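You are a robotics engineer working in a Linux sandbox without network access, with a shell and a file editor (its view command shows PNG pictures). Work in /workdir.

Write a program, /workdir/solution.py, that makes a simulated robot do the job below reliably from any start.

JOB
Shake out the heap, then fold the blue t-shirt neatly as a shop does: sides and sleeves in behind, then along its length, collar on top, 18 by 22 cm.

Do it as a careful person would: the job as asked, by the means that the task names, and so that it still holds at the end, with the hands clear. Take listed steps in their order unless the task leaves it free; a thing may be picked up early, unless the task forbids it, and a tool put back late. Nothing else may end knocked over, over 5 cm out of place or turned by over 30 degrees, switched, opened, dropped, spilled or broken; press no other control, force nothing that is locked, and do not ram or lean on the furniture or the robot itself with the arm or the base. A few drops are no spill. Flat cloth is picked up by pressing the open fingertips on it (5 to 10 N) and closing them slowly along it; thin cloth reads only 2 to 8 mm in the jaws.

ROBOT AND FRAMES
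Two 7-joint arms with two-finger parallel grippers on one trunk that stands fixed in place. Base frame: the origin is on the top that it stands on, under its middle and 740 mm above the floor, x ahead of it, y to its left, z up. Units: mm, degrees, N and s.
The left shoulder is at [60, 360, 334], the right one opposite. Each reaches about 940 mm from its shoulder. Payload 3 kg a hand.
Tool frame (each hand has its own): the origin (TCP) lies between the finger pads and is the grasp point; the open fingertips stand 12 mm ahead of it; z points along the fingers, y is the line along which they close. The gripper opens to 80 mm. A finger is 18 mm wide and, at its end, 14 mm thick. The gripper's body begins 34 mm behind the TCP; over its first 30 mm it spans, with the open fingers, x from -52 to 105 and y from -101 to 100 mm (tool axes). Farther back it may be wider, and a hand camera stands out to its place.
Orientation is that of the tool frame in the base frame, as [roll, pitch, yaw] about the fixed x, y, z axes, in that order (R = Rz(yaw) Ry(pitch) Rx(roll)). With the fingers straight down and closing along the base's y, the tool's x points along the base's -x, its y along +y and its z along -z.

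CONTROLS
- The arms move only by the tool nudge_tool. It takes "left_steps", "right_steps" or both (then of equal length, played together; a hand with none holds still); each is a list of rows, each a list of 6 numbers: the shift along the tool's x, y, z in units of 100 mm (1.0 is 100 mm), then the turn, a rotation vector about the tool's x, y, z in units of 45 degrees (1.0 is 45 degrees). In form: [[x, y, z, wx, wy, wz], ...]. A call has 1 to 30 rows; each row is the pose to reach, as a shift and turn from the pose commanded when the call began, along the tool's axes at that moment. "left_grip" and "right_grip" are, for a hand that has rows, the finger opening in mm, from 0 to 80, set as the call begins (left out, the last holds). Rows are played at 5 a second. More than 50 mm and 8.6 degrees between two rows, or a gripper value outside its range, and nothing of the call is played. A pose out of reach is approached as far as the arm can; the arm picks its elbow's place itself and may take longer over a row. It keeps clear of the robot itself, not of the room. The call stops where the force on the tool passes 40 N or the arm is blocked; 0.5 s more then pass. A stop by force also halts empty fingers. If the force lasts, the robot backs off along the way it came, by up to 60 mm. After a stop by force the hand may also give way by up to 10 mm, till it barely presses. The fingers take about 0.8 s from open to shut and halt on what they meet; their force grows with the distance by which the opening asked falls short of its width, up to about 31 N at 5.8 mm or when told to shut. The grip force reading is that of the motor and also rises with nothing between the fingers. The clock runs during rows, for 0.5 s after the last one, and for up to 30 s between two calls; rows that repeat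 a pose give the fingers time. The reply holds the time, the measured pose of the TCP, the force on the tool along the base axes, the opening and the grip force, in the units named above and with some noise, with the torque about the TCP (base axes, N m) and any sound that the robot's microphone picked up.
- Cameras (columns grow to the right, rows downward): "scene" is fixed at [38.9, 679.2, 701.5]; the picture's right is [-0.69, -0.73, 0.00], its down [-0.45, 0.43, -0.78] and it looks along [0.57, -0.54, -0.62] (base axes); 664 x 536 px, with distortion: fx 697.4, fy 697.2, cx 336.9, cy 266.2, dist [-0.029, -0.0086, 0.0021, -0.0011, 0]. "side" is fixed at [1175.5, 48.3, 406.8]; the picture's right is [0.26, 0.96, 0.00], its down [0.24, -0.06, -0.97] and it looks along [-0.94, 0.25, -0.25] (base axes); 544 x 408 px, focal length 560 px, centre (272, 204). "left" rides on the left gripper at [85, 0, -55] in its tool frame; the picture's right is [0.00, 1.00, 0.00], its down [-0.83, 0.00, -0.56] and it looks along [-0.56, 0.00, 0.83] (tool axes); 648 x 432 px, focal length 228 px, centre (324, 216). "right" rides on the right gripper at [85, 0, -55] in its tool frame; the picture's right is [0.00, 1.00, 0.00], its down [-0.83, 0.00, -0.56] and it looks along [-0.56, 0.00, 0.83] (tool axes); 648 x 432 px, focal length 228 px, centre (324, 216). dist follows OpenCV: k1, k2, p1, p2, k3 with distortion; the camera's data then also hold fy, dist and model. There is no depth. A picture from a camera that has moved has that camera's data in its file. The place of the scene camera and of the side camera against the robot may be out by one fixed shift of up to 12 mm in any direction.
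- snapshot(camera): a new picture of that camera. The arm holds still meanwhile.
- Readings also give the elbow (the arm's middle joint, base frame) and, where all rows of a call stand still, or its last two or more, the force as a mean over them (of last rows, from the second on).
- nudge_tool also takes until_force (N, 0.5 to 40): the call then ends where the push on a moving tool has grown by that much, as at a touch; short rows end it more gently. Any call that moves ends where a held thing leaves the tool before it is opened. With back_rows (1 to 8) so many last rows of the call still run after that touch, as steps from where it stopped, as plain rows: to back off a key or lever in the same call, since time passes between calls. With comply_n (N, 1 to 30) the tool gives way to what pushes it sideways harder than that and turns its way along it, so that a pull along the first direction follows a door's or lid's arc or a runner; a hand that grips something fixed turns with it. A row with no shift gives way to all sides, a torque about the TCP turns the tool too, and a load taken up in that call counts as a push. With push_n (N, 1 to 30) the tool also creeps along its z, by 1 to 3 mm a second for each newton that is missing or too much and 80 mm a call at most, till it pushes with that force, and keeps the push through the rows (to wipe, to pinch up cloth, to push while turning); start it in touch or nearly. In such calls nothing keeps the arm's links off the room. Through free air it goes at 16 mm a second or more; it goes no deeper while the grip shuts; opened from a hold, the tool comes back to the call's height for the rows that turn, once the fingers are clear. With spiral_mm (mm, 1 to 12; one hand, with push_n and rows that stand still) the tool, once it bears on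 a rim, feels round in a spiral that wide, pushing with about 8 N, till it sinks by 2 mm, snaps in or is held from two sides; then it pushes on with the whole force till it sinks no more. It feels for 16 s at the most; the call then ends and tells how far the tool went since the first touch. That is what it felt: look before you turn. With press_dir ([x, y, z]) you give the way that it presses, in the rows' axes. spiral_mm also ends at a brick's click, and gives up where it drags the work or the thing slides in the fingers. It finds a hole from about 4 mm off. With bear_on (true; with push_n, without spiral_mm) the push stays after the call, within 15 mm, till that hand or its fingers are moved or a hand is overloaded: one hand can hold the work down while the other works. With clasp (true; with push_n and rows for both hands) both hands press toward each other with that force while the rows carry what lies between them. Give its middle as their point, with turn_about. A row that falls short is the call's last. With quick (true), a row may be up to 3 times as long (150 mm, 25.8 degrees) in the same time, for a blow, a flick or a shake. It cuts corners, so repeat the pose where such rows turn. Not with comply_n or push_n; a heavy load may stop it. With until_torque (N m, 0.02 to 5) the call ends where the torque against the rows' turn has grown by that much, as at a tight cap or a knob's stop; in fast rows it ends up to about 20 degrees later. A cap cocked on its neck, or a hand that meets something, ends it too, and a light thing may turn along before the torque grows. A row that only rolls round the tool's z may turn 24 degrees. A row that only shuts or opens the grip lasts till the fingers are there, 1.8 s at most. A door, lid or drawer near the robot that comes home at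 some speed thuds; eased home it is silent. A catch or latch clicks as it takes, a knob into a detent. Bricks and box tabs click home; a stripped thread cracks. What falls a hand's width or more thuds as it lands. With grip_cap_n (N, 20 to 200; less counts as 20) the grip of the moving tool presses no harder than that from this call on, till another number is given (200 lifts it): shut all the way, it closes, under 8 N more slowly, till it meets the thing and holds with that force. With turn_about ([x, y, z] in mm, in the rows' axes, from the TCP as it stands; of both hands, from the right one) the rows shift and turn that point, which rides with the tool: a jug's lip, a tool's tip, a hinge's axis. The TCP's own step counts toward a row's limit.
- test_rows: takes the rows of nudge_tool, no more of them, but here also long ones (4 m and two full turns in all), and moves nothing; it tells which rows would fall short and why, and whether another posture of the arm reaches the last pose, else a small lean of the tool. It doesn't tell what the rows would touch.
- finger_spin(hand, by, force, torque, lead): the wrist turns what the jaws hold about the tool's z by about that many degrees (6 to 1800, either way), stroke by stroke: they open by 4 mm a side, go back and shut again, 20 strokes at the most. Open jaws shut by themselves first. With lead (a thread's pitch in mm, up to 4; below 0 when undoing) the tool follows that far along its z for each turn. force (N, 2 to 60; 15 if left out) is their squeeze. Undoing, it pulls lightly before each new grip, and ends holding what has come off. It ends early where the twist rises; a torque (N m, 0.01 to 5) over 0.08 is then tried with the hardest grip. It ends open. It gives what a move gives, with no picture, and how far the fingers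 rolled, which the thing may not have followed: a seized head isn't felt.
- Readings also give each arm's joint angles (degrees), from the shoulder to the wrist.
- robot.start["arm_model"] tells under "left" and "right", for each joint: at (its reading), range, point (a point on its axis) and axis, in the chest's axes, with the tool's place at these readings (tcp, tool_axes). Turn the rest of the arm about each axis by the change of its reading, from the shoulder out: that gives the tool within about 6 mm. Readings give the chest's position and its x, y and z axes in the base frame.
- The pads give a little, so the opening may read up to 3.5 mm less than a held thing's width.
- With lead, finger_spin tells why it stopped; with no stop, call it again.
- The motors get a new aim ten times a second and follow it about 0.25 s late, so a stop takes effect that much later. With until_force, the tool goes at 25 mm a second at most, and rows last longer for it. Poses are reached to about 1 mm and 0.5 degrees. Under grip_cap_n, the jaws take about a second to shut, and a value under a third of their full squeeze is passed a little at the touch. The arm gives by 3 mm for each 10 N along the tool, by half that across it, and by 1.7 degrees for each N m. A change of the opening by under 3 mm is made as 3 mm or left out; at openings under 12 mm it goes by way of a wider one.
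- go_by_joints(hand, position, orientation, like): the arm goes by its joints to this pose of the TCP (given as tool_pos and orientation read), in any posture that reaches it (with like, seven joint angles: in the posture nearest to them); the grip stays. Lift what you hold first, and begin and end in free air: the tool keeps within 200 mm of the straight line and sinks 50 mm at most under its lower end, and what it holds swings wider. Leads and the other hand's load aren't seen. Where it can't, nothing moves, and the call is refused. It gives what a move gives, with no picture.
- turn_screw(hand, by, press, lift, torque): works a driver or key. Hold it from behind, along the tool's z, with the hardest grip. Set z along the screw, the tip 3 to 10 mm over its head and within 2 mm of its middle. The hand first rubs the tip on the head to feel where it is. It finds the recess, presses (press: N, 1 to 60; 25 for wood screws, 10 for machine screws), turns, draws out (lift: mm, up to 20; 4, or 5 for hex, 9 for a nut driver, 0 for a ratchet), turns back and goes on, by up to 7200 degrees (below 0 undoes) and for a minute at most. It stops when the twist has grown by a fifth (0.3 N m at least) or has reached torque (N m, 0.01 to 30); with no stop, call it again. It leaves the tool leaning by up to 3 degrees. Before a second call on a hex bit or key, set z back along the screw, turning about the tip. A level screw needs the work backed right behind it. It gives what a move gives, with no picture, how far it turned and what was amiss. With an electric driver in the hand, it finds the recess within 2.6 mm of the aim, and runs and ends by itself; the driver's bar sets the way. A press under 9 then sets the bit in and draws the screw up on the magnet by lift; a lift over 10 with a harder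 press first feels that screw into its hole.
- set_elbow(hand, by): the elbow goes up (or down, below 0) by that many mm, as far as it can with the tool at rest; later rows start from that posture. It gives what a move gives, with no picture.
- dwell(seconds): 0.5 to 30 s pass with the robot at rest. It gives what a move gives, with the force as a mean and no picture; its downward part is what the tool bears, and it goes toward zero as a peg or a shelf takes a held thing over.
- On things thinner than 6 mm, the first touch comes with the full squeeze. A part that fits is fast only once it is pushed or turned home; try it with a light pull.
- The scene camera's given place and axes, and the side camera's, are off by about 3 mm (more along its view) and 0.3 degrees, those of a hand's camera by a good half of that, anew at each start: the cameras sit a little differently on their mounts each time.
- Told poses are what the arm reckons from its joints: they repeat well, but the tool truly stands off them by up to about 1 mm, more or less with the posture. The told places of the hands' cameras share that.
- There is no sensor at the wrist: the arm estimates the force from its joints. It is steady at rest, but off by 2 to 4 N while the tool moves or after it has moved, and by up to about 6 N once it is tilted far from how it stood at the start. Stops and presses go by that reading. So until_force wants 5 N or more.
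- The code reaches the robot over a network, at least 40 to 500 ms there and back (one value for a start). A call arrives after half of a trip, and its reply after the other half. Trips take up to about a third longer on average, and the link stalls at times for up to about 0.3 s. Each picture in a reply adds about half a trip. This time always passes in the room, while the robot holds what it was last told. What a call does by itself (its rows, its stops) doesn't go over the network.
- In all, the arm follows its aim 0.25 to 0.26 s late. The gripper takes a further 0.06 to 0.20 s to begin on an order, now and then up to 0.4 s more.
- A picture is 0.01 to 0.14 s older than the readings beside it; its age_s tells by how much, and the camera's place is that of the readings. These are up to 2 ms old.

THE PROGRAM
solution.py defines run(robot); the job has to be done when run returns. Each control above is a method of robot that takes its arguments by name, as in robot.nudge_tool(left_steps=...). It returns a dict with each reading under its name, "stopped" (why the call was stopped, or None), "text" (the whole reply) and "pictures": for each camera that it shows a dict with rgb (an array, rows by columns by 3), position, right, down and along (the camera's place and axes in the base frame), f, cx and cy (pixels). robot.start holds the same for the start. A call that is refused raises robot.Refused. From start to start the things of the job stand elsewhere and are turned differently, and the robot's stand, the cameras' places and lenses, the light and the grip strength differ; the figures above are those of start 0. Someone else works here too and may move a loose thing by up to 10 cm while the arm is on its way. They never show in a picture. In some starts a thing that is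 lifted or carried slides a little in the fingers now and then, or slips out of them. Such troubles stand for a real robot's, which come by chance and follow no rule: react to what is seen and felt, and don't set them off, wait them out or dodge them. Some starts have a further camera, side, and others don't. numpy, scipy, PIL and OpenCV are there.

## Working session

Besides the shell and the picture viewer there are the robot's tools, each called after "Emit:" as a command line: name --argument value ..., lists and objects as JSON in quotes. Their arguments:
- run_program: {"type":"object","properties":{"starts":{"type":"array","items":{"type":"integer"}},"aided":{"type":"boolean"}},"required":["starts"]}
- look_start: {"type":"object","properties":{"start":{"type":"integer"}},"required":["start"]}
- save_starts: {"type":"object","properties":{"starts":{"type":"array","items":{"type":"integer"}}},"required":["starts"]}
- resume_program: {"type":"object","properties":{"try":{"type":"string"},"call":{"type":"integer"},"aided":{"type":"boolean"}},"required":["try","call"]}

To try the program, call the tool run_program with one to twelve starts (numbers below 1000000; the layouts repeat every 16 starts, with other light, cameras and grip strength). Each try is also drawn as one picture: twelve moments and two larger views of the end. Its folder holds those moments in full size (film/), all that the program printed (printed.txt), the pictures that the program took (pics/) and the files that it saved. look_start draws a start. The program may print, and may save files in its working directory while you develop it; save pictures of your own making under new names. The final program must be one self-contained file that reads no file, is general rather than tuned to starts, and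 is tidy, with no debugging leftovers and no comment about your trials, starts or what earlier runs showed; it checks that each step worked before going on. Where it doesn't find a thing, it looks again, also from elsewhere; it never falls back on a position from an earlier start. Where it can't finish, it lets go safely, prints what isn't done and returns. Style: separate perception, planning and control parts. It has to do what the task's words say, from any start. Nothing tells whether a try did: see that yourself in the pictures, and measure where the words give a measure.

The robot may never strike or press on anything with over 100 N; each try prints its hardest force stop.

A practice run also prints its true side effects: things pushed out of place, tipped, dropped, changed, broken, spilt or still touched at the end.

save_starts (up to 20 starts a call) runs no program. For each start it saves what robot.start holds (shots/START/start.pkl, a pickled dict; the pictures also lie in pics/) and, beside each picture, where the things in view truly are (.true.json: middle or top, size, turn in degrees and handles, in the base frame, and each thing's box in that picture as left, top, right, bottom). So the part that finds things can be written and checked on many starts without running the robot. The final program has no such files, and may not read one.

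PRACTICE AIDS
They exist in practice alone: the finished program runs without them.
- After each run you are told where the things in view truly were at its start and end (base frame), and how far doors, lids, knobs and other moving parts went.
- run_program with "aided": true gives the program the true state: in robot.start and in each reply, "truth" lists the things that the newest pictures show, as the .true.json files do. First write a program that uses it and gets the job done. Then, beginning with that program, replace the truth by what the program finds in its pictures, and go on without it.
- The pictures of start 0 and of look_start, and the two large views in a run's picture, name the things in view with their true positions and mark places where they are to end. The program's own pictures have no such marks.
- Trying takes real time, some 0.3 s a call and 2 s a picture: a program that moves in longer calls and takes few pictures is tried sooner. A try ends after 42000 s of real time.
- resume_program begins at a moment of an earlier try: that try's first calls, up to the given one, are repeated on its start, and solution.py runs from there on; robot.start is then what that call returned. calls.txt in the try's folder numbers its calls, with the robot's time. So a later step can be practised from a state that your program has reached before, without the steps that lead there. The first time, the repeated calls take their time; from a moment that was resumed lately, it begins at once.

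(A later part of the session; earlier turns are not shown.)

View /workdir/v/a.png

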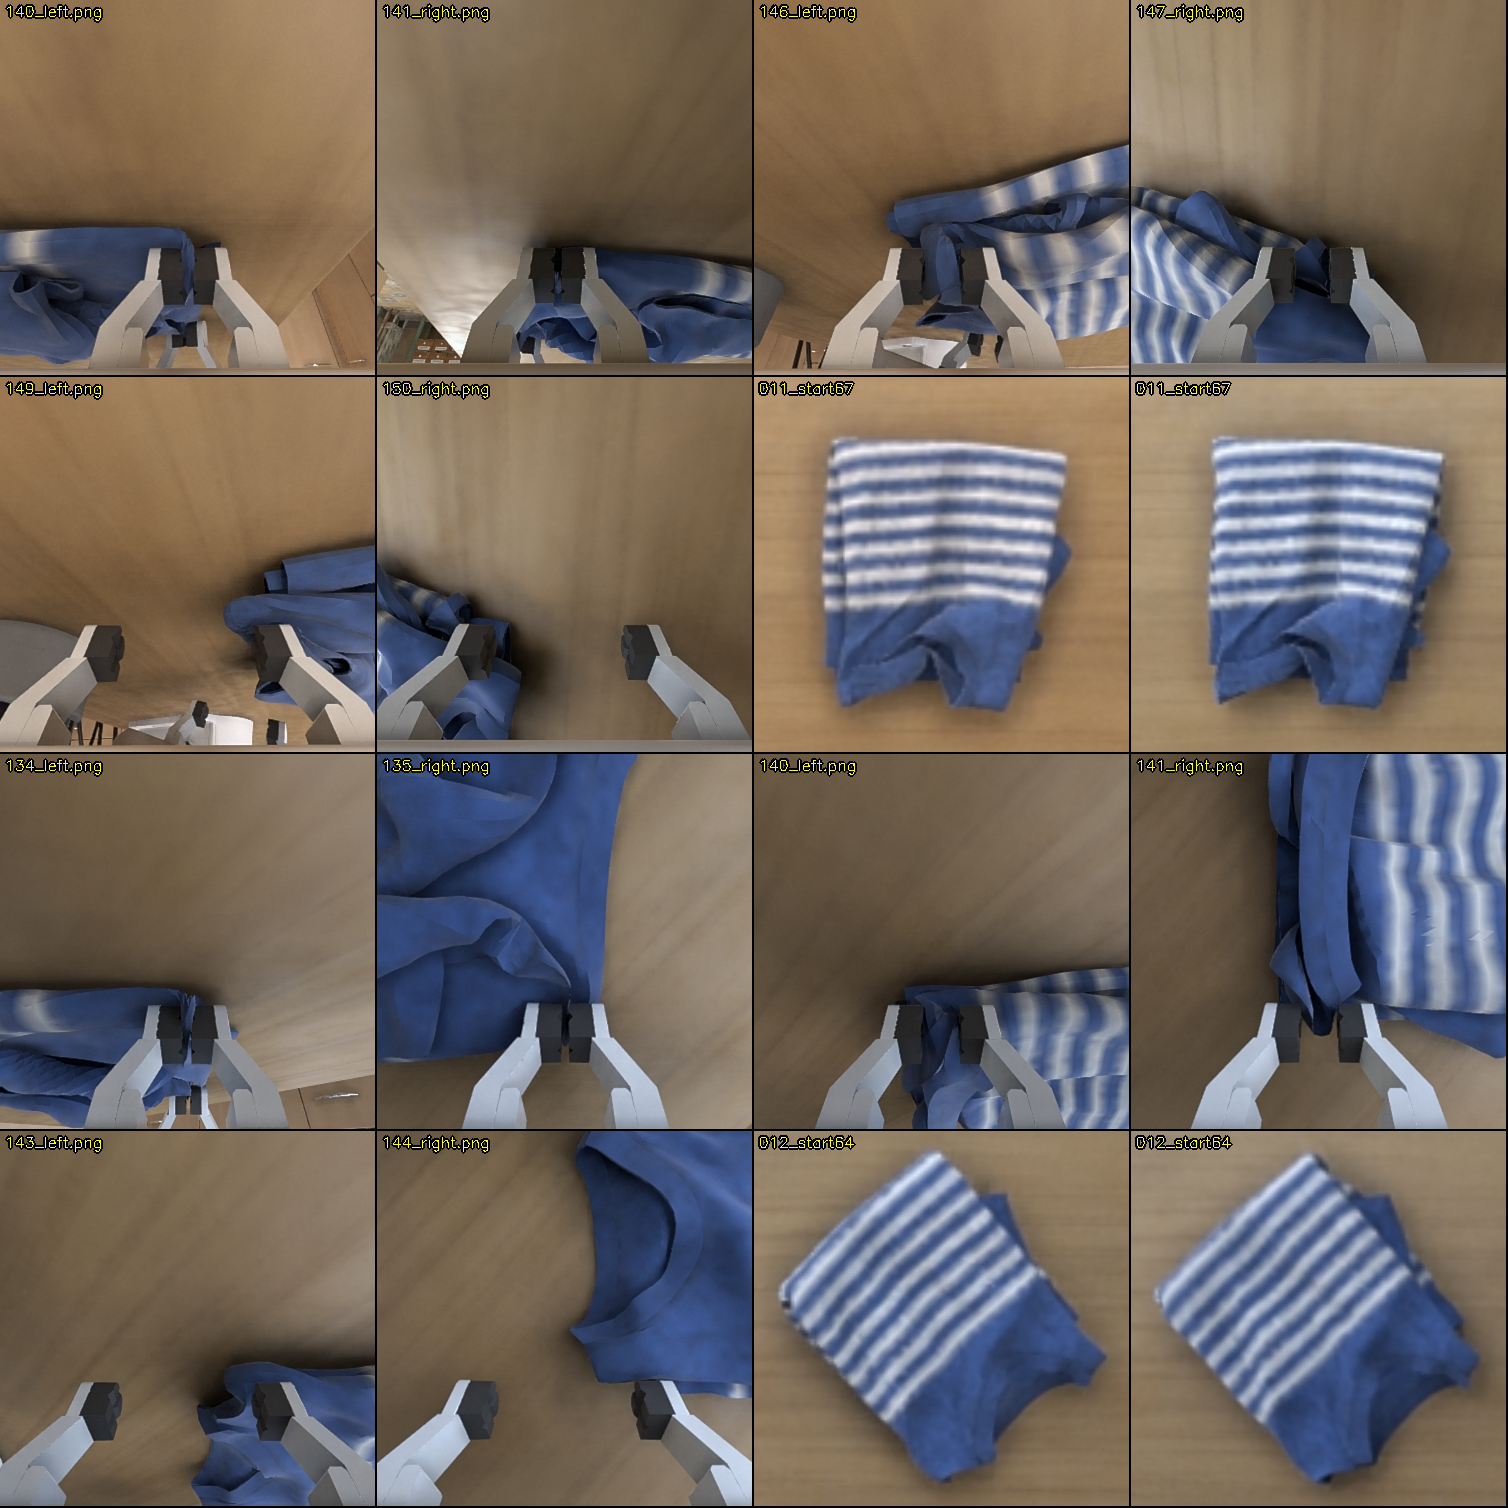

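```bash
cd /workdir/dev; ls; wc -l p*.py; cat p1_head.py p2_perc.py
```

```text
base.py
base2.py
build.sh
chk.py
draw.py
e1.py
e2.py
e3.py
e4.py
e5.py
e6.py
fake.py
fake2.py
fin.py
kin.py
looks.py
old8
p1_head.py
p2_perc.py
p3_arm.py
p4_plan.py
p5_ctl.py
p6_job.py
r10.py
r9.py
res.py
shim.py
show.py
snaps.py
strips.py
t1.py
t2.py
t3.py
t4.py
t5.py
t6.py
tabs.pkl
viz.py
   74 p1_head.py
  288 p2_perc.py
  172 p3_arm.py
  224 p4_plan.py
  207 p5_ctl.py
  223 p6_job.py
 1188 total
"""Shake out a heaped t-shirt and fold it shop style with two arms.

The shirt is opened by two corners of its outline, taken up again by the hem, shaken and laid
on its striped front. Both sides are folded onto the plain back, then the collar end is folded
over the hem. The hand cameras look at the result of every step before the next is chosen.

Lengths are in mm and angles in degrees, in the base frame. A tool pose is
[x, y, z, yaw, tilt, roll]: with all angles zero the fingers point down and close along y.
A stance is the poses of the left and the right hand; a path is a series of stances.
"""
import re
from contextlib import suppress
from dataclasses import dataclass
from itertools import combinations, islice

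import cv2
import numpy as np
from scipy import ndimage
from scipy.spatial.transform import Rotation

BOTH = (0, 1)
NAME = ("left", "right")
SIDE = (1.0, -1.0)
UP = np.array([0.0, 0.0, 1.0])

FOLDED_WIDTH, FOLDED_LENGTH = 180.0, 220.0
HEM_WIDTH, SHIRT_LENGTH, SLEEVE_SPAN = 315.0, 435.0, 420.0


# ---------------------------------------------------------------- geometry

def dot(a, b):
    return (a * b).sum(-1)


def norm(v):
    return np.linalg.norm(v, axis=-1)


def unit(v):
    return v / np.maximum(norm(v), 1e-9)[..., None]


def left_of(v):
    return np.stack([-v[..., 1], v[..., 0]], -1)


def heading(v):
    return np.degrees(np.arctan2(v[..., 1], v[..., 0]))


def direction(angle):
    return np.stack([np.cos(np.radians(angle)), np.sin(np.radians(angle))], -1)


def wrap(angle, period=360.0):
    return (angle + period / 2) % period - period / 2


@dataclass
class Frame:
    """Axes on the table: u runs from the hem to the collar, v to the left of it."""
    origin: np.ndarray
    along: np.ndarray

    @property
    def across(self):
        return left_of(self.along)

    def to_base(self, uv):
        return self.origin + np.asarray(uv, float) @ np.array([self.along, self.across])

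    def from_base(self, xy):
        return (np.asarray(xy, float) - self.origin) @ np.array([self.along, self.across]).T

# ---------------------------------------------------------------- perception

CELL = 2.0
GRID = np.stack(np.meshgrid(np.arange(0, 1000, CELL), np.arange(-850, 850, CELL), indexing="ij"), -1)
FEET = np.array([[0, 0, 55], [60, 360, 80], [60, -360, 80]], float)  # x, y, radius of mast and arms
FINGER_ROW = 0.63  # share of a hand camera's rows that the gripper leaves free
STRIDE = 3.0  # between the points of an outline
BODY_ROWS = np.arange(25, 225, 10.0)  # heights over the hem at which the sides are straight


def blur(image, millimetres):
    return cv2.GaussianBlur(image.astype(np.float32), (0, 0), millimetres / CELL)


def disc(radius):
    size = 2 * int(round(radius / CELL)) + 1
    return cv2.getStructuringElement(cv2.MORPH_ELLIPSE, (size, size))


def grow(mask, radius):
    return cv2.dilate(mask.astype(np.uint8), disc(radius)) > 0


def shrink(mask, radius):
    return ~grow(~mask, radius)


def sample(image, points):
    cells = np.round((np.asarray(points) - GRID[0, 0]) / CELL).astype(int)
    cells = np.clip(cells, 0, np.array(image.shape[:2]) - 1)
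    return image[cells[..., 0], cells[..., 1]]


def foot_clearance(points):
    return (norm(points[..., None, :] - FEET[:, :2]) - FEET[:, 2]).min(-1)


class View:
    """A hand camera's picture, mapped onto a level plane just over the table."""

    def __init__(self, picture, height):
        rays = np.dstack([GRID, np.full(GRID.shape[:2], height)]) - picture["position"]
        depth = np.maximum(rays @ picture["along"], 1.0)
        column = picture["cx"] + picture["f"] * (rays @ picture["right"]) / depth
        row = picture["cy"] + picture["f"] * (rays @ picture["down"]) / depth
        rows, columns = picture["rgb"].shape[:2]
        self.seen = (column > 1) & (column < columns - 2) & (row > 1) & (row < FINGER_ROW * rows)
        rgb = cv2.remap(picture["rgb"], column.astype(np.float32), row.astype(np.float32), cv2.INTER_LINEAR)
        self.log = np.log(blur(rgb, 1.4) + 6)
        tint = self.log[..., 2] - self.log[..., 0]
        warm = tint[self.seen]
        tint -= np.median(warm[warm < np.percentile(warm, 10) + 0.25])
        self.blue = self.seen & (tint > 0.75)
        pale = self.seen & (tint > 0.58) & grow(self.blue, 50)
        self.cloth = (self.seen & (tint > 0.42) & grow(pale, 8)) | (shrink(grow(pale, 12), 12) & (tint > 0.28))

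    def stripes(self, shirt):
        """The white lines that only the shirt's front has."""
        red = self.log[..., 0]
        ground = red[self.blue & shirt]
        if not ground.size:
            return np.zeros_like(shirt)
        ridge = blur(red, 2) - blur(cv2.erode(red, disc(12)), 4)
        return shrink(shirt, 6) & self.seen & (red > np.median(ground) + 0.4) & (ridge > 0.35)


@dataclass
class Table:
    frame: Frame
    low: np.ndarray
    high: np.ndarray

    def margin(self, points):
        """How far points lie inside the table's edges."""
        uv = self.frame.from_base(points)
        return np.minimum(uv - self.low, self.high - uv).min(-1)


def find_table(pictures):
    """The rectangle in which two views agree when they are mapped onto the table's height."""
    first, second = (View(picture, 0.0) for picture in pictures)
    change = blur(first.log - second.log, 3)
    mismatch = np.log(blur(np.abs(change - blur(change, 20)).mean(-1), 5) + 1e-4)
    known = shrink(first.seen & second.seen, 20) & ~grow(first.blue | second.blue, 45)
    known &= (foot_clearance(GRID) > 60) & (GRID[..., 0] > 120)
    if known.sum() < 20000:
        return None
    threshold = np.mean(np.percentile(mismatch[known], [15, 85]))
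    known[::2] = known[:, ::2] = False
    points, vote = GRID[known], np.clip(threshold - mismatch[known], -0.3, 0.3)
    edges, middle = np.arange(-1400, 1401, 5.0), 280
    best, table = 0.0, None
    for angle in np.arange(0, 90, 1.0):
        frame = Frame(np.array([200.0, 0.0]), direction(angle))
        sums = np.histogram2d(*frame.from_base(points).T, (edges, edges), weights=vote)[0]
        sums = np.pad(sums.cumsum(0).cumsum(1), ((1, 0), (1, 0)))
        low, high = [middle - 30] * 2, [middle + 30] * 2
        for axis in (0, 1) * 3:
            band = sums.take(high[1 - axis], 1 - axis) - sums.take(low[1 - axis], 1 - axis)
            low[axis] = band[:middle].argmin()
            high[axis] = len(band) - 1 - band[:middle:-1].argmax()
        score = band[high[1]] - band[low[1]]
        if score > best:
            best, table = score, Table(frame, edges[low], edges[high])
    return table


@dataclass
class Corner:
    index: int
    point: np.ndarray
    inward: np.ndarray
    turn: float
    striped: float


class Sight:
    """The shirt as it lies: its footprint, stripes, outline (anticlockwise) and corners."""

    def __init__(self, views, mask):
        self.mask = mask
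        self.area = mask.sum() * CELL ** 2
        self.centre = GRID[mask].mean(0)
        self.stripes = grow(np.any([view.stripes(mask) for view in views], 0), 6)
        self.outline = self._trace()
        self.corners = self._corners()

    def _trace(self):
        contours = cv2.findContours(self.mask.astype(np.uint8), cv2.RETR_EXTERNAL, cv2.CHAIN_APPROX_NONE)[0]
        cells = max(contours, key=len)[:, 0]
        points = ndimage.gaussian_filter1d(GRID[cells[:, 1], cells[:, 0]], 1.0, axis=0, mode="wrap")
        if dot(left_of(points), np.roll(points, -1, 0)).sum() < 0:
            points = points[::-1]
        points = np.vstack([points, points[0]])
        run = np.r_[0, norm(np.diff(points, axis=0)).cumsum()]
        even = np.arange(0, run[-1], STRIDE)
        return np.stack([np.interp(even, run, column) for column in points.T], -1)

    def _corners(self, reach=9):
        before = unit(self.outline - np.roll(self.outline, reach, 0))
        after = unit(np.roll(self.outline, -reach, 0) - self.outline)
        turn = np.degrees(np.arctan2(dot(left_of(before), after), dot(before, after)))
        peak = (turn == ndimage.maximum_filter1d(turn, 2 * reach + 1, mode="wrap")) & (turn > 38)
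        return [self._corner(i, unit(after[i] - before[i]), turn[i]) for i in np.flatnonzero(peak)]

    def _corner(self, index, inward, turn):
        point = self.outline[index]
        return Corner(index, point, inward, turn, self.striped(point + np.outer(np.arange(8, 26, 2), inward)))

    def rim(self):
        """Places all round the outline, for a heap that has no corners to take."""
        return [self._corner(i, unit(self.centre - self.outline[i]), 0.0) for i in range(0, len(self.outline), 15)]

    def striped(self, points):
        """The share of these points that lie in the striped print."""
        return sample(self.stripes, points).mean()


def find_shirt(pictures, height=5.0):
    """The largest blue patch that all views show, or None."""
    views = [View(picture, height) for picture in pictures]
    mask = np.any([view.cloth for view in views], 0) & (foot_clearance(GRID) > 0)
    mask &= np.all([ndimage.binary_fill_holes(view.cloth) | ~view.seen for view in views], 0)
    labels, count = ndimage.label(grow(shrink(mask, 3), 3))
    if not count:
        return None
    blue = np.any([view.blue for view in views], 0)
    sizes = ndimage.sum(blue, labels, np.arange(1, count + 1))
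    if sizes.max() * CELL ** 2 < 4000:
        return None
    return Sight(views, ndimage.binary_fill_holes(labels == sizes.argmax() + 1))


def still_there(picture, sight, point):
    """Does a close view show cloth around this point, where the last look found it?"""
    view = View(picture, 5.0)
    expected = shrink(sight.mask, 5) & view.seen & (norm(GRID - point) < 35)
    return expected.sum() < 40 or view.cloth[expected].mean() > 0.7


def same_place(first, second):
    return (first.mask & second.mask).sum() > 0.9 * (first.mask | second.mask).sum()


@dataclass
class Hem:
    frame: Frame
    width: float
    corners: tuple  # at +v, at -v
    face_up: bool
    doubt: float


def find_hem(sight):
    """The stretch of the outline that is most like the hem: straight, plain, between two corners."""
    hems = []
    count = len(sight.outline)
    for first in sight.corners:
        for second in sight.corners:
            width = norm(second.point - first.point)
            steps = (second.index - first.index) % count
            if not 0.82 * HEM_WIDTH < width < 1.11 * HEM_WIDTH or steps * STRIDE > 1.25 * width:
                continue
            edge = sight.outline[(first.index + np.arange(steps)) % count]
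            frame = Frame((first.point + second.point) / 2, left_of(unit(second.point - first.point)))
            middle = edge[steps // 6:-steps // 6]
            body = middle + frame.along * np.arange(50, 95, 4)[:, None, None]
            doubt = (abs(width - HEM_WIDTH) / 22 + np.ptp(frame.from_base(edge)[:, 0]) / 16
                     + sum(max(72 - c.turn, c.turn - 115, 0) / 25 for c in (first, second))
                     + 4 * sight.striped(middle + 11 * frame.along)
                     + 4 * (1 - sample(sight.mask, body).mean()))
            hems.append(Hem(frame, width, (first, second), sight.striped(body) > 0.45, doubt))
    return min((hem for hem in hems if hem.doubt < 3.3), key=lambda hem: hem.doubt, default=None)


class Shape:
    """An outline in axes fitted to its long sides, with the origin in the middle of the hem.

    A guide (side, distances) fits the axes to one side alone, which is that far from the middle.
    """

    def __init__(self, sight, along, guide=None):
        self.sight = sight
        self.frame = Frame(sight.centre, along)
        self.points = self.frame.from_base(sight.outline)
        self._shift(np.percentile(self.points[:, 0], 4), 0.0, 0.0)
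        for _ in range(4):
            middles = guide[0] * (self.edges(guide[0]) - guide[1]) if guide else (self.edges(1) - self.edges(-1)) / 2
            half = len(BODY_ROWS) // 2
            slope = np.median(middles[half:] - middles[:half]) / (BODY_ROWS[half] - BODY_ROWS[0])
            hem = np.median([self.end(v, -1) for v in middles[0] + np.arange(-60, 61, 15)])
            self._shift(hem, np.median(middles - slope * BODY_ROWS), slope)
        self.length = self.points[:, 0].max()

    def _shift(self, u, v, slope):
        self.frame = Frame(self.frame.to_base([u, v]), unit(self.frame.along + slope * self.frame.across))
        self.points = self.frame.from_base(self.sight.outline)

    def edges(self, side):
        return np.array([self.edge(u, side) for u in BODY_ROWS])

    def edge(self, u, side):
        """How far the cloth reaches to one side (+1 or -1) at this height."""
        away = np.abs(self.points[:, 0] - u)
        return (side * self.points[away <= away.min() + STRIDE, 1]).max()

    def end(self, v, way):
        """Where the cloth ends toward the collar (+1) or the hem (-1) on this line."""
        away = np.abs(self.points[:, 1] - v)
        return way * (way * self.points[away <= away.min() + STRIDE, 0]).max()

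    def striped(self, us, vs):
        return self.sight.striped(self.frame.to_base(np.stack(np.meshgrid(us, vs), -1)))


def flat_faults(shape):
    """What keeps a shirt from lying open on its front; empty if it is ready to be folded."""
    shoulders = [shape.end(v, 1) for v in (-90, 90)]
    widths = shape.edges(1) + shape.edges(-1)
    checks = {
        "body not spread": widths.min() > 0.9 * HEM_WIDTH and widths.max() < 1.1 * HEM_WIDTH,
        "wrong length": abs(shape.length - SHIRT_LENGTH) < 28,
        "hem not straight": np.ptp([shape.end(v, -1) for v in np.linspace(-110, 110, 9)]) < 28,
        "shoulders not spread": min(shoulders) > SHIRT_LENGTH - 42 and np.ptp(shoulders) < 22,
        "sleeve underneath": min(shape.edge(320, side) for side in SIDE) > HEM_WIDTH / 2 + 10,
        "front showing": shape.striped(np.arange(50, 330, 4), np.arange(-110, 111, 4)) < 0.12,
    }
    return [fault for fault, fine in checks.items() if not fine]


def package_faults(shape):
    """What keeps the folded shirt from being a neat package of the right size, collar on top."""
    width, length = package_size(shape)
    chest = shape.striped(np.arange(length - 70, length - 15, 3), np.arange(-55, 56, 3))
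    checks = {
        "wrong width": abs(width - FOLDED_WIDTH) < 20,
        "wrong length": abs(length - FOLDED_LENGTH) < 22,
        "not square": shape.sight.area > 0.82 * width * length,
        "front not on top": chest > 0.3,
    }
    return [fault for fault, fine in checks.items() if not fine]


def package_size(shape):
    length, width = np.ptp(shape.points, axis=0)
    return width, length
```

```bash
cd /workdir/dev; cat p3_arm.py p4_plan.py
```

```text
# ---------------------------------------------------------------- planning: the arms

SHOULDERS = np.array([[60.0, 360.0, 334.0], [60.0, -360.0, 334.0]])
UPPER_ARM, FOREARM, WRIST_OFFSET, HAND_LENGTH = 326.6, 392.8, 88.0, 207.0
ARM_RADII = np.array([65, 65, 55, 55, 60, 55, 50, 32, 32, 32, 24, 30.0])
TRUNK = np.array([[0, 0, 30, 55], [25, 0, 100, 45], [-40, 0, 220, 25], [-65, 0, 340, 25], [-100, 0, 480, 25]]
                 + [[60, y, z, 75] for y in (-360, 360) for z in (40, 140, 240, 334)], float)
FINGERS_DOWN = np.diag([-1.0, 1.0, -1.0])
PARKED = np.array([[350, 430, 430, 0, 0, 0], [350, -430, 430, 0, 0, 0]], float)
LEANS = np.array([(turn, tilt, 0) for turn in (0, -1, 1) for tilt in (0, -12, -24, 12)] + [(0, -36, 0)]
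                 + [(0, tilt, roll) for tilt in (0, -20, 12) for roll in (-18, 18)], float)
LEAN_COST = np.abs(LEANS) @ [10, 0.4, 0.8]
LEAN_CHANGE = norm((LEANS[:, None] - LEANS) * [20, 1, 1])
TASTES = np.random.default_rng(0).normal(size=(12, 2, len(LEANS))) * np.linspace(0, 5, 12)[:, None, None] ** 0.5 * 11
ASKEW = (LEANS[:, 1] < -30) | (LEANS[:, 2] != 0)  # no good for a pinch
HOVER = 150.0
AMPLE = 25.0  # more slack than this is no better


def tool_axes(poses):
    angles = poses[..., [5, 4, 3]].reshape(-1, 3) * [1, -1, 1]
    axes = Rotation.from_euler("xyz", angles, degrees=True).as_matrix() @ FINGERS_DOWN
    return axes.reshape(poses.shape[:-1] + (3, 3))


def unwound(hand, point, yaw):
    """This yaw, counted within the range that the wrist has over this point."""
    middle = heading(point - SHOULDERS[hand]) - 45 * SIDE[hand]
    return middle + wrap(yaw - middle)


def gap(a, a_radii, b, b_radii):
    """The least distance between two sets of balls."""
    squares = dot(a, a)[..., :, None] + dot(b, b)[..., None, :] - 2 * a @ b.swapaxes(-1, -2)
    return (np.sqrt(np.abs(squares)) - a_radii[:, None] - b_radii).min((-1, -2))


def posture(hand, poses):
    """Balls that cover the arm, elbow up, and its slack: how far it is from its nearest limit."""
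    shoulder, point = SHOULDERS[hand], poses[..., :3]
    x, y, z = np.moveaxis(tool_axes(poses), -1, 0)
    head = point - HAND_LENGTH * z
    ahead = unit((head - shoulder) * [1, 1, 0])
    forearm = np.zeros_like(ahead)
    for _ in range(3):
        lean = forearm + 0.8 * ahead
        out = unit(lean - dot(lean, z)[..., None] * z)
        wrist = head - WRIST_OFFSET * out
        span, line = norm(wrist - shoulder), unit(wrist - shoulder)
        base = np.clip(span, 200.0, 715.0)[..., None]
        foot = (UPPER_ARM ** 2 - FOREARM ** 2 + base ** 2) / (2 * base)
        rise = unit(UP - line[..., 2:] * line)
        elbow = shoulder + foot * line + np.sqrt(UPPER_ARM ** 2 - foot ** 2) * rise
        limb = unit(wrist - elbow)
        forearm = unit(limb - 0.215 * np.cross(np.cross(line, rise), limb))
    bend = np.degrees(np.arctan2(dot(forearm, out), dot(forearm, z)))
    turned = poses[..., 3] - heading(point - shoulder)
    twist = SIDE[hand] * (turned + wrap(np.degrees(np.arctan2(-dot(out, y), -dot(out, x))) - turned))
    palm = point - 66 * z
    balls = np.stack([(shoulder + elbow) / 2, elbow, (2 * elbow + wrist) / 3, (elbow + 2 * wrist) / 3, wrist, head,
                      point - 130 * z, palm, palm + 72 * y, palm - 72 * y, point + 88 * x - 57 * z, point - 15 * z], -2)
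    trunk = gap(balls[..., 3:, :], ARM_RADII[3:], TRUNK[:, :3], TRUNK[:, 3])
    twist_left = np.minimum(155 - np.abs(twist + 42), 172 - np.abs(SIDE[hand] * turned + 45))
    return balls, np.min([span - 225, 710 - span, 2 * (bend + 33), 2 * twist_left, trunk - 15], 0)


def stance_slack(left, right):
    """The slack of both arms together, which includes the room between them."""
    (left_balls, left_slack), (right_balls, right_slack) = posture(0, left), posture(1, right)
    room = gap(left_balls, ARM_RADII, right_balls, ARM_RADII) - 25
    return np.minimum(np.minimum(left_slack, right_slack), room)


def divide(path, step, turn=8.0):
    """The stances after a path's first, filled in so that none is far from the one before."""
    rows = []
    for a, b in zip(path[:-1], path[1:]):
        count = max(norm((b - a)[:, :3]).max() / step, norm((b - a)[:, 3:]).max() / turn, 1)
        rows.extend(np.linspace(a, b, int(np.ceil(count)) + 1)[1:])
    return np.array(rows)


def routes(start, goal):
    """Ways through free air, best first: straight, one hand after the other, or round by the sides."""
    ways = {}
    for via in ([], [PARKED], [np.array([PARKED[0], start[1]]), PARKED], [np.array([start[0], PARKED[1]]), PARKED]):
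        last = via[-1] if via else start
        for middle in ([], [np.array([goal[0], last[1]])], [np.array([last[0], goal[1]])]):
            stances = np.array([start, *via, *middle, goal])
            way = stances[1:][np.diff(stances, axis=0).any((1, 2))] if (start != goal).any() else stances[-1:]
            rows = divide([start, *way], 40.0)
            lack = np.minimum(stance_slack(rows[:, 0], rows[:, 1]) - 15, 0)
            ways[way.tobytes()] = (lack.min() + 0.2 * lack.sum() - 0.1 * len(rows), way)
    return [way for _, way in sorted(ways.values(), key=lambda entry: -entry[0])]


@dataclass
class Track:
    """What one hand does with the cloth, from the pinch to the release."""
    points: np.ndarray
    closing: np.ndarray  # heading of the line along which the fingers close, at each point
    freedom: float  # by how much that heading may be missed
    inward: np.ndarray  # into the cloth at the pinch
    heaped: bool = False  # the hand camera should stay off the cloth


@dataclass
class Plan:
    path: np.ndarray  # hover, pinch, the way with the cloth, retreat
    inward: dict  # for each hand that pinches
    slack: float
    merit: float
    place: "Place" = None  # where the shirt is laid, if it is lifted off the table


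def choices(hand, track, count):
    """The poses in which a hand could follow a track, by half-turn, waypoint and lean."""
    poses = np.zeros((2, count + 2, len(LEANS), 6))
    if track is None:
        return poses + PARKED[hand]
    points, closing = np.pad(track.points, ((1, 1), (0, 0)), "edge"), np.pad(track.closing, 1, "edge")
    points[[0, -1], 2] = HOVER
    first = unwound(hand, points[0], closing[0] + np.array([-90.0, 90.0]))
    poses[..., :3] = points[:, None]
    poses[..., 3] = np.add.outer(first, closing - closing[0])[..., None] + track.freedom * LEANS[:, 0]
    poses[..., 4:] = LEANS[:, 1:]
    return poses


def cheapest_leans(costs, stiffness):
    """The series of lean pairs with the least sum of costs[waypoint, left, right] and changes."""
    totals = [costs[0]]
    for cost, weight in zip(costs[1:], stiffness):
        half = (totals[-1][:, None, :] + weight * LEAN_CHANGE[:, :, None]).min(0)
        totals.append((half[:, :, None] + weight * LEAN_CHANGE).min(1) + cost)
    leans = [np.unravel_index(totals[-1].argmin(), costs[0].shape)]
    for total, weight in zip(totals[-2::-1], stiffness[::-1]):
        total = total + weight * np.add.outer(*LEAN_CHANGE[list(leans[-1])])
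        leans.append(np.unravel_index(total.argmin(), total.shape))
    return np.array(leans[::-1]).T


def best_first(plans):
    return sorted((plan for plan in plans if plan.slack > -30), key=lambda plan: -plan.merit)


def assign(first, second=None, variety=5):
    """The ways to give one or two tracks to the hands, best first; variety adds ones that lean otherwise."""
    plans = {}
    count = len(first.points)
    steps = np.arange(count + 2)
    low = np.pad(first.points[:, 2] < 50, 1)
    stiffness = np.where(low[1:] & low[:-1], 3.0, 0.6)
    for tracks in ((first, second), (second, first)):
        left, right = (choices(hand, tracks[hand], count) for hand in BOTH)
        slack = stance_slack(left[:, None, :, :, None], right[None, :, :, None, :])
        lack = np.maximum(AMPLE - slack, 0)
        costs = 2 * lack + lack ** 2 / 30 + np.add.outer(LEAN_COST, LEAN_COST)
        costs[:, :, 1, ASKEW] = costs[:, :, 1, :, ASKEW] = 1e6
        inward = {hand: tracks[hand].inward for hand in BOTH if tracks[hand]}
        for i, j, taste in np.ndindex(2, 2, variety):
            a, b = cheapest_leans(costs[i, j] + np.add.outer(*TASTES[taste]), stiffness)
            path = np.stack([left[i, steps, a], right[j, steps, b]], 1)
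            effort = 0.03 * np.abs(path[0, :, 3]).sum() + 0.02 * norm(path[1, :, :3] - SHOULDERS)[list(inward)].sum()
            effort += sum(25 * dot(tool_axes(path[1, hand])[:2, 0], inward[hand]) + 25
                          for hand in inward if tracks[hand].heaped)
            cost = costs[i, j, steps, a, b]
            plans[path.tobytes()] = Plan(path, inward, slack[i, j, steps, a, b].min(),
                                         -(cost.max() + cost.mean()) / 2 - effort)
    return best_first(plans.values())


# ---------------------------------------------------------------- planning: the cloth

MIDDLE = np.array([410.0, 0.0])  # both arms work well around here
TOUCH = 27.0  # tool height from which the fingers feel their way down
INSET = 13.0  # of a pinch from the cloth's edge
HEM_GRIP = HEM_WIDTH - 38
SPREAD_GRIP = 460.0
CORNER_INSET = 10.0  # of a shoulder pinch from the folded edge
SHOULDER_SPREAD = 22.0  # the cloth between the shoulder pinches unrolls by this much
COLLAR_SHORT = 40.0  # the hands stop this far before the hem; the collar then unrolls over it
WIPE = 70.0
RISE = 5  # waypoints from the pinch up to where the shirt hangs
FLAT_SHIRT = np.array([(u, side * v) for side in (1, -1) for u, v in
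                       ((0, 0), (0, 80), (0, 160), (130, 160), (260, 205), (350, 220), (405, 165), (440, 60))], float)
HALF_OPEN_SHIRT = np.array([(u, side * v) for side in (1, -1) for u, v in
                            ((0, 0), (0, 240), (140, 180), (280, 165), (290, 0))], float)


def look_stance(spot):
    """Both cameras look down on this spot, or as near to it as the arms reach."""
    for share in np.linspace(0, 1, 21):
        x, y = spot + share * (MIDDLE - spot)
        stance = np.array([[max(x + 50, 340), y + 150 * side, 520, 0, -18, 0] for side in SIDE])
        if stance_slack(*stance) > 15:
            break
    return stance


def survey_stance(x):
    return np.array([[x, 200 * side, 620, 0, -14, 0] for side in SIDE], float)


def arc(start, shift, end_height, freedom):
    """Turn a piece of cloth over, along a half ellipse that keeps it slack."""
    angles = np.radians(np.arange(0, 181, 30))
    ground = start + np.outer(1 - np.cos(angles), shift) / 2
    heights = np.linspace(TOUCH, end_height, len(angles)) + 0.4 * norm(shift) * np.sin(angles)
    return Track(np.column_stack([ground, heights]), np.full(len(angles), heading(shift)), freedom, unit(shift))


def side_track(frame, side, u, reach):
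    """Fold in the edge that reaches out this far at u; the cloth gathered in the pinch shortens the way."""
    overhang = reach - FOLDED_WIDTH / 2
    gathered = np.interp(u, (100, 300), (20, 27))
    travel = 2 * (overhang - gathered) if overhang > 47 else 2 * overhang
    return arc(frame.to_base([u, side * (reach - INSET)]), -side * travel * frame.across, 28.0, 20.0)


def side_tracks(shape, side):
    """For the lower and the upper half: a track for whatever still stands out on this side."""
    limit = FOLDED_WIDTH / 2 + 14
    beyond = shape.points[side * shape.points[:, 1] > limit]
    tracks = []
    for part, slant in ((beyond[beyond[:, 0] < 200], -0.35), (beyond[beyond[:, 0] >= 200], 0.35)):
        if len(part) > 2:
            if (side * part[:, 1]).max() < FOLDED_WIDTH / 2 + 47:
                slant = 0.0
            u = max(part[(part @ [slant, side]).argmax(), 0], 16.0)
            tracks.append(side_track(shape.frame, side, u, max(shape.edge(u, side), limit)))
    return tracks


def plan_side(tracks):
    """With both hands at once if that can be done, else the longer track alone."""
    longer = max(tracks, key=lambda track: norm(track.points[-1] - track.points[0]))
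    return assign(*tracks) + (assign(longer) if len(tracks) > 1 else [])


def length_track(frame, start, v):
    """Carry a shoulder over to the hem, drawing it out to this line; then wipe on past the hem."""
    track = arc(frame.to_base(start), (COLLAR_SHORT - start[0]) * frame.along, 42.0, 15.0)
    track.points[:, :2] += np.outer(np.minimum(np.arange(len(track.points)) / 2, 1), (v - start[1]) * frame.across)
    track.points = np.vstack([track.points, track.points[-1] + np.append(WIPE * track.inward, 0)])
    track.closing = np.pad(track.closing, (0, 1), "edge")
    return track


def plan_length(shape):
    """Both shoulders are taken at the very corners, so that the folded edges stay where they are."""
    lines = [side * (shape.edge(shape.length - 45, side) - CORNER_INSET) for side in SIDE]
    top = np.mean([max(shape.end(v, 1), shape.length - 25) for v in lines])
    width = min(lines[0] - lines[1] + SHOULDER_SPREAD, FOLDED_WIDTH)
    return assign(*[length_track(shape.frame, (top - INSET, v), side * width / 2) for v, side in zip(lines, SIDE)], 12)


def most_slack(plans):
    return max((plan.slack for plan in plans), default=-40.0)


def fold_plans(frame, variety=1):
    """The plans for each of the three folds of a shirt that lies flat here."""
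    for side in SIDE:
        yield assign(side_track(frame, side, 16, HEM_WIDTH / 2), side_track(frame, side, 340, SLEEVE_SPAN / 2), variety)
    yield assign(*[length_track(frame, (SHIRT_LENGTH - 32, side * 75), side * 85) for side in SIDE], variety)


def regrip_plans(frame):
    """The plans for taking the hem of a shirt that lies half open here."""
    spots = [np.append(frame.to_base([250, side * HEM_GRIP / 2]), TOUCH) for side in SIDE]
    yield assign(*[Track(spot[None], heading(frame.across)[None], 20.0, frame.along) for spot in spots], 1)


@dataclass
class Place:
    frame: Frame
    centre: np.ndarray
    merit: float
    usable: bool = None  # known once the next steps have been rehearsed there


def find_places(table, footprint, next_steps):
    """For each direction, the best place on the table to lay this footprint for the next steps."""
    grid = np.stack(np.meshgrid(np.arange(250, 500, 8.0), np.arange(-200, 201, 40.0)), -1)
    middle = np.array([footprint[:, 0].max() / 2, 0.0])
    places = []
    for angle in heading(table.frame.along) + np.arange(0, 360, 22.5):
        points = grid[..., None, :] + Frame(np.zeros(2), direction(angle)).to_base(footprint - middle)
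        margins = np.minimum(table.margin(points), foot_clearance(points) - 15).min(-1)
        merits = 2 * np.minimum(margins - 8, 0) - norm(grid - MIDDLE) / 12
        best = Place(None, None, -150.0)
        for line in np.argsort(-merits.max(-1)):
            centre, merit = grid[line, merits[line].argmax()], merits[line].max()
            if merit > best.merit + 3 and margins[line].max() > -15:
                frame = Frame(centre - middle[0] * direction(angle), direction(angle))
                merit += 3 * min(min(map(most_slack, next_steps(frame))) - 15, 0)
                best = max(best, Place(frame, centre, merit), key=lambda place: place.merit)
        if best.frame:
            places.append(best)
    return sorted(places, key=lambda place: -place.merit)


@dataclass
class Pinch:
    point: np.ndarray
    closing: float
    inward: np.ndarray
    heaped: bool


def lay_tracks(pinches, frame, width, drop, hang_height, closing, freedom):
    """Lift by two pinches, hang the shirt over its far end's place and draw it out toward u = 0.

    The first pinch ends at +v. In the air the fingers close at the given angle to the held edge.
    """
    edge = pinches[0].point - pinches[1].point
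    turn = wrap(heading(frame.across) - heading(edge))
    share = np.r_[0, np.linspace(0, 1, RISE)]
    lifts = np.r_[TOUCH, np.linspace(80, hang_height, RISE)]
    centre = (pinches[0].point + pinches[1].point) / 2
    centres = centre + np.outer(share, frame.to_base([drop, 0]) - centre)
    descent = np.array([(drop, hang_height), *np.linspace((drop - 20, hang_height - 165), (60, 60), 4), (15, TOUCH)])
    tracks = []
    for pinch, side in zip(pinches, SIDE):
        rising = centres + side * norm(edge) / 2 * direction(heading(edge) + turn * share)
        sinking = frame.to_base([(u, side * width / 2) for u in descent[:, 0]])
        points = np.vstack([np.column_stack([rising, lifts]), np.column_stack([sinking, descent[:, 1]])])
        twist = turn + wrap(heading(edge) + closing - pinch.closing, 180.0)
        closings = pinch.closing + twist * np.r_[share, np.ones(len(descent))]
        tracks.append(Track(points, closings, freedom, pinch.inward, pinch.heaped))
    return tracks


def plan_lay(places, options):
    """The plans for the pairs of tracks that options(frame) offers at these places, best first."""
    plans = []
    for place in places:
        for tracks in options(place.frame):
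            for plan in assign(*tracks, 2):
                plan.merit += place.merit - abs(tracks[0].closing[-1] - tracks[0].closing[0]) / 15
                plan.place = place
                plans.append(plan)
    return best_first(plans)


def plan_hem_lay(hem, places):
    """Lay the shirt on its front by the hem; if the front is up, the corners change sides."""
    pinches = []
    for corner, side in zip(hem.corners, SIDE):
        inward = hem.frame.along - side * hem.frame.across
        pinches.append(Pinch(corner.point + INSET * inward, heading(hem.frame.across), unit(inward), False))
    if hem.face_up:
        pinches.reverse()
    return plan_lay(places, lambda frame: [lay_tracks(pinches, frame, HEM_GRIP, SHIRT_LENGTH + 35, 560.0, 0.0, 20.0)])


def corner_pinch(corner):
    return Pinch(corner.point + INSET * corner.inward, heading(corner.inward) + 90, corner.inward, True)


def corner_pairs(sight, last_held):
    """Pairs of corners to open the shirt by, best first: far apart, sharp, plain and not just tried."""
    pairs = []
    for pair in combinations(sight.corners, 2):
        points = np.array([corner.point for corner in pair])
        distance = norm(points[0] - points[1])
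        merit = min(distance, 450) + sum(min(corner.turn, 100) - 120 * corner.striped for corner in pair)
        if last_held is not None and norm(points[:, None] - last_held).min(-1).max() < 70:
            merit -= 400
        if distance > 150:
            pairs.append((merit, pair))
    return [pair for _, pair in sorted(pairs, key=lambda entry: -entry[0])]


def plan_spread(corners, places):
    pinches = [corner_pinch(corner) for corner in corners]
    width = max(norm(pinches[0].point - pinches[1].point), SPREAD_GRIP)
    return plan_lay(places, lambda frame: [lay_tracks(order, frame, width, 290.0, 450.0, 90.0, 30.0)
                                           for order in (pinches, pinches[::-1])])


def plan_drag(corners):
    """Draw one of these corners toward the middle, where both hands reach it."""
    plans = []
    for corner in corners:
        pinch = corner_pinch(corner)
        way = unit(MIDDLE - pinch.point)
        ground = pinch.point + np.outer([0, 0.1, 0.9, 1], 150 * unit(way - 0.7 * corner.inward))
        points = np.column_stack([ground, [TOUCH, 50, 50, 30]])
        for plan in assign(Track(points, np.full(4, pinch.closing), 30.0, pinch.inward, True)):
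            plan.merit -= 100 * dot(way, corner.inward)
            plans.append(plan)
    return best_first(plans)
```

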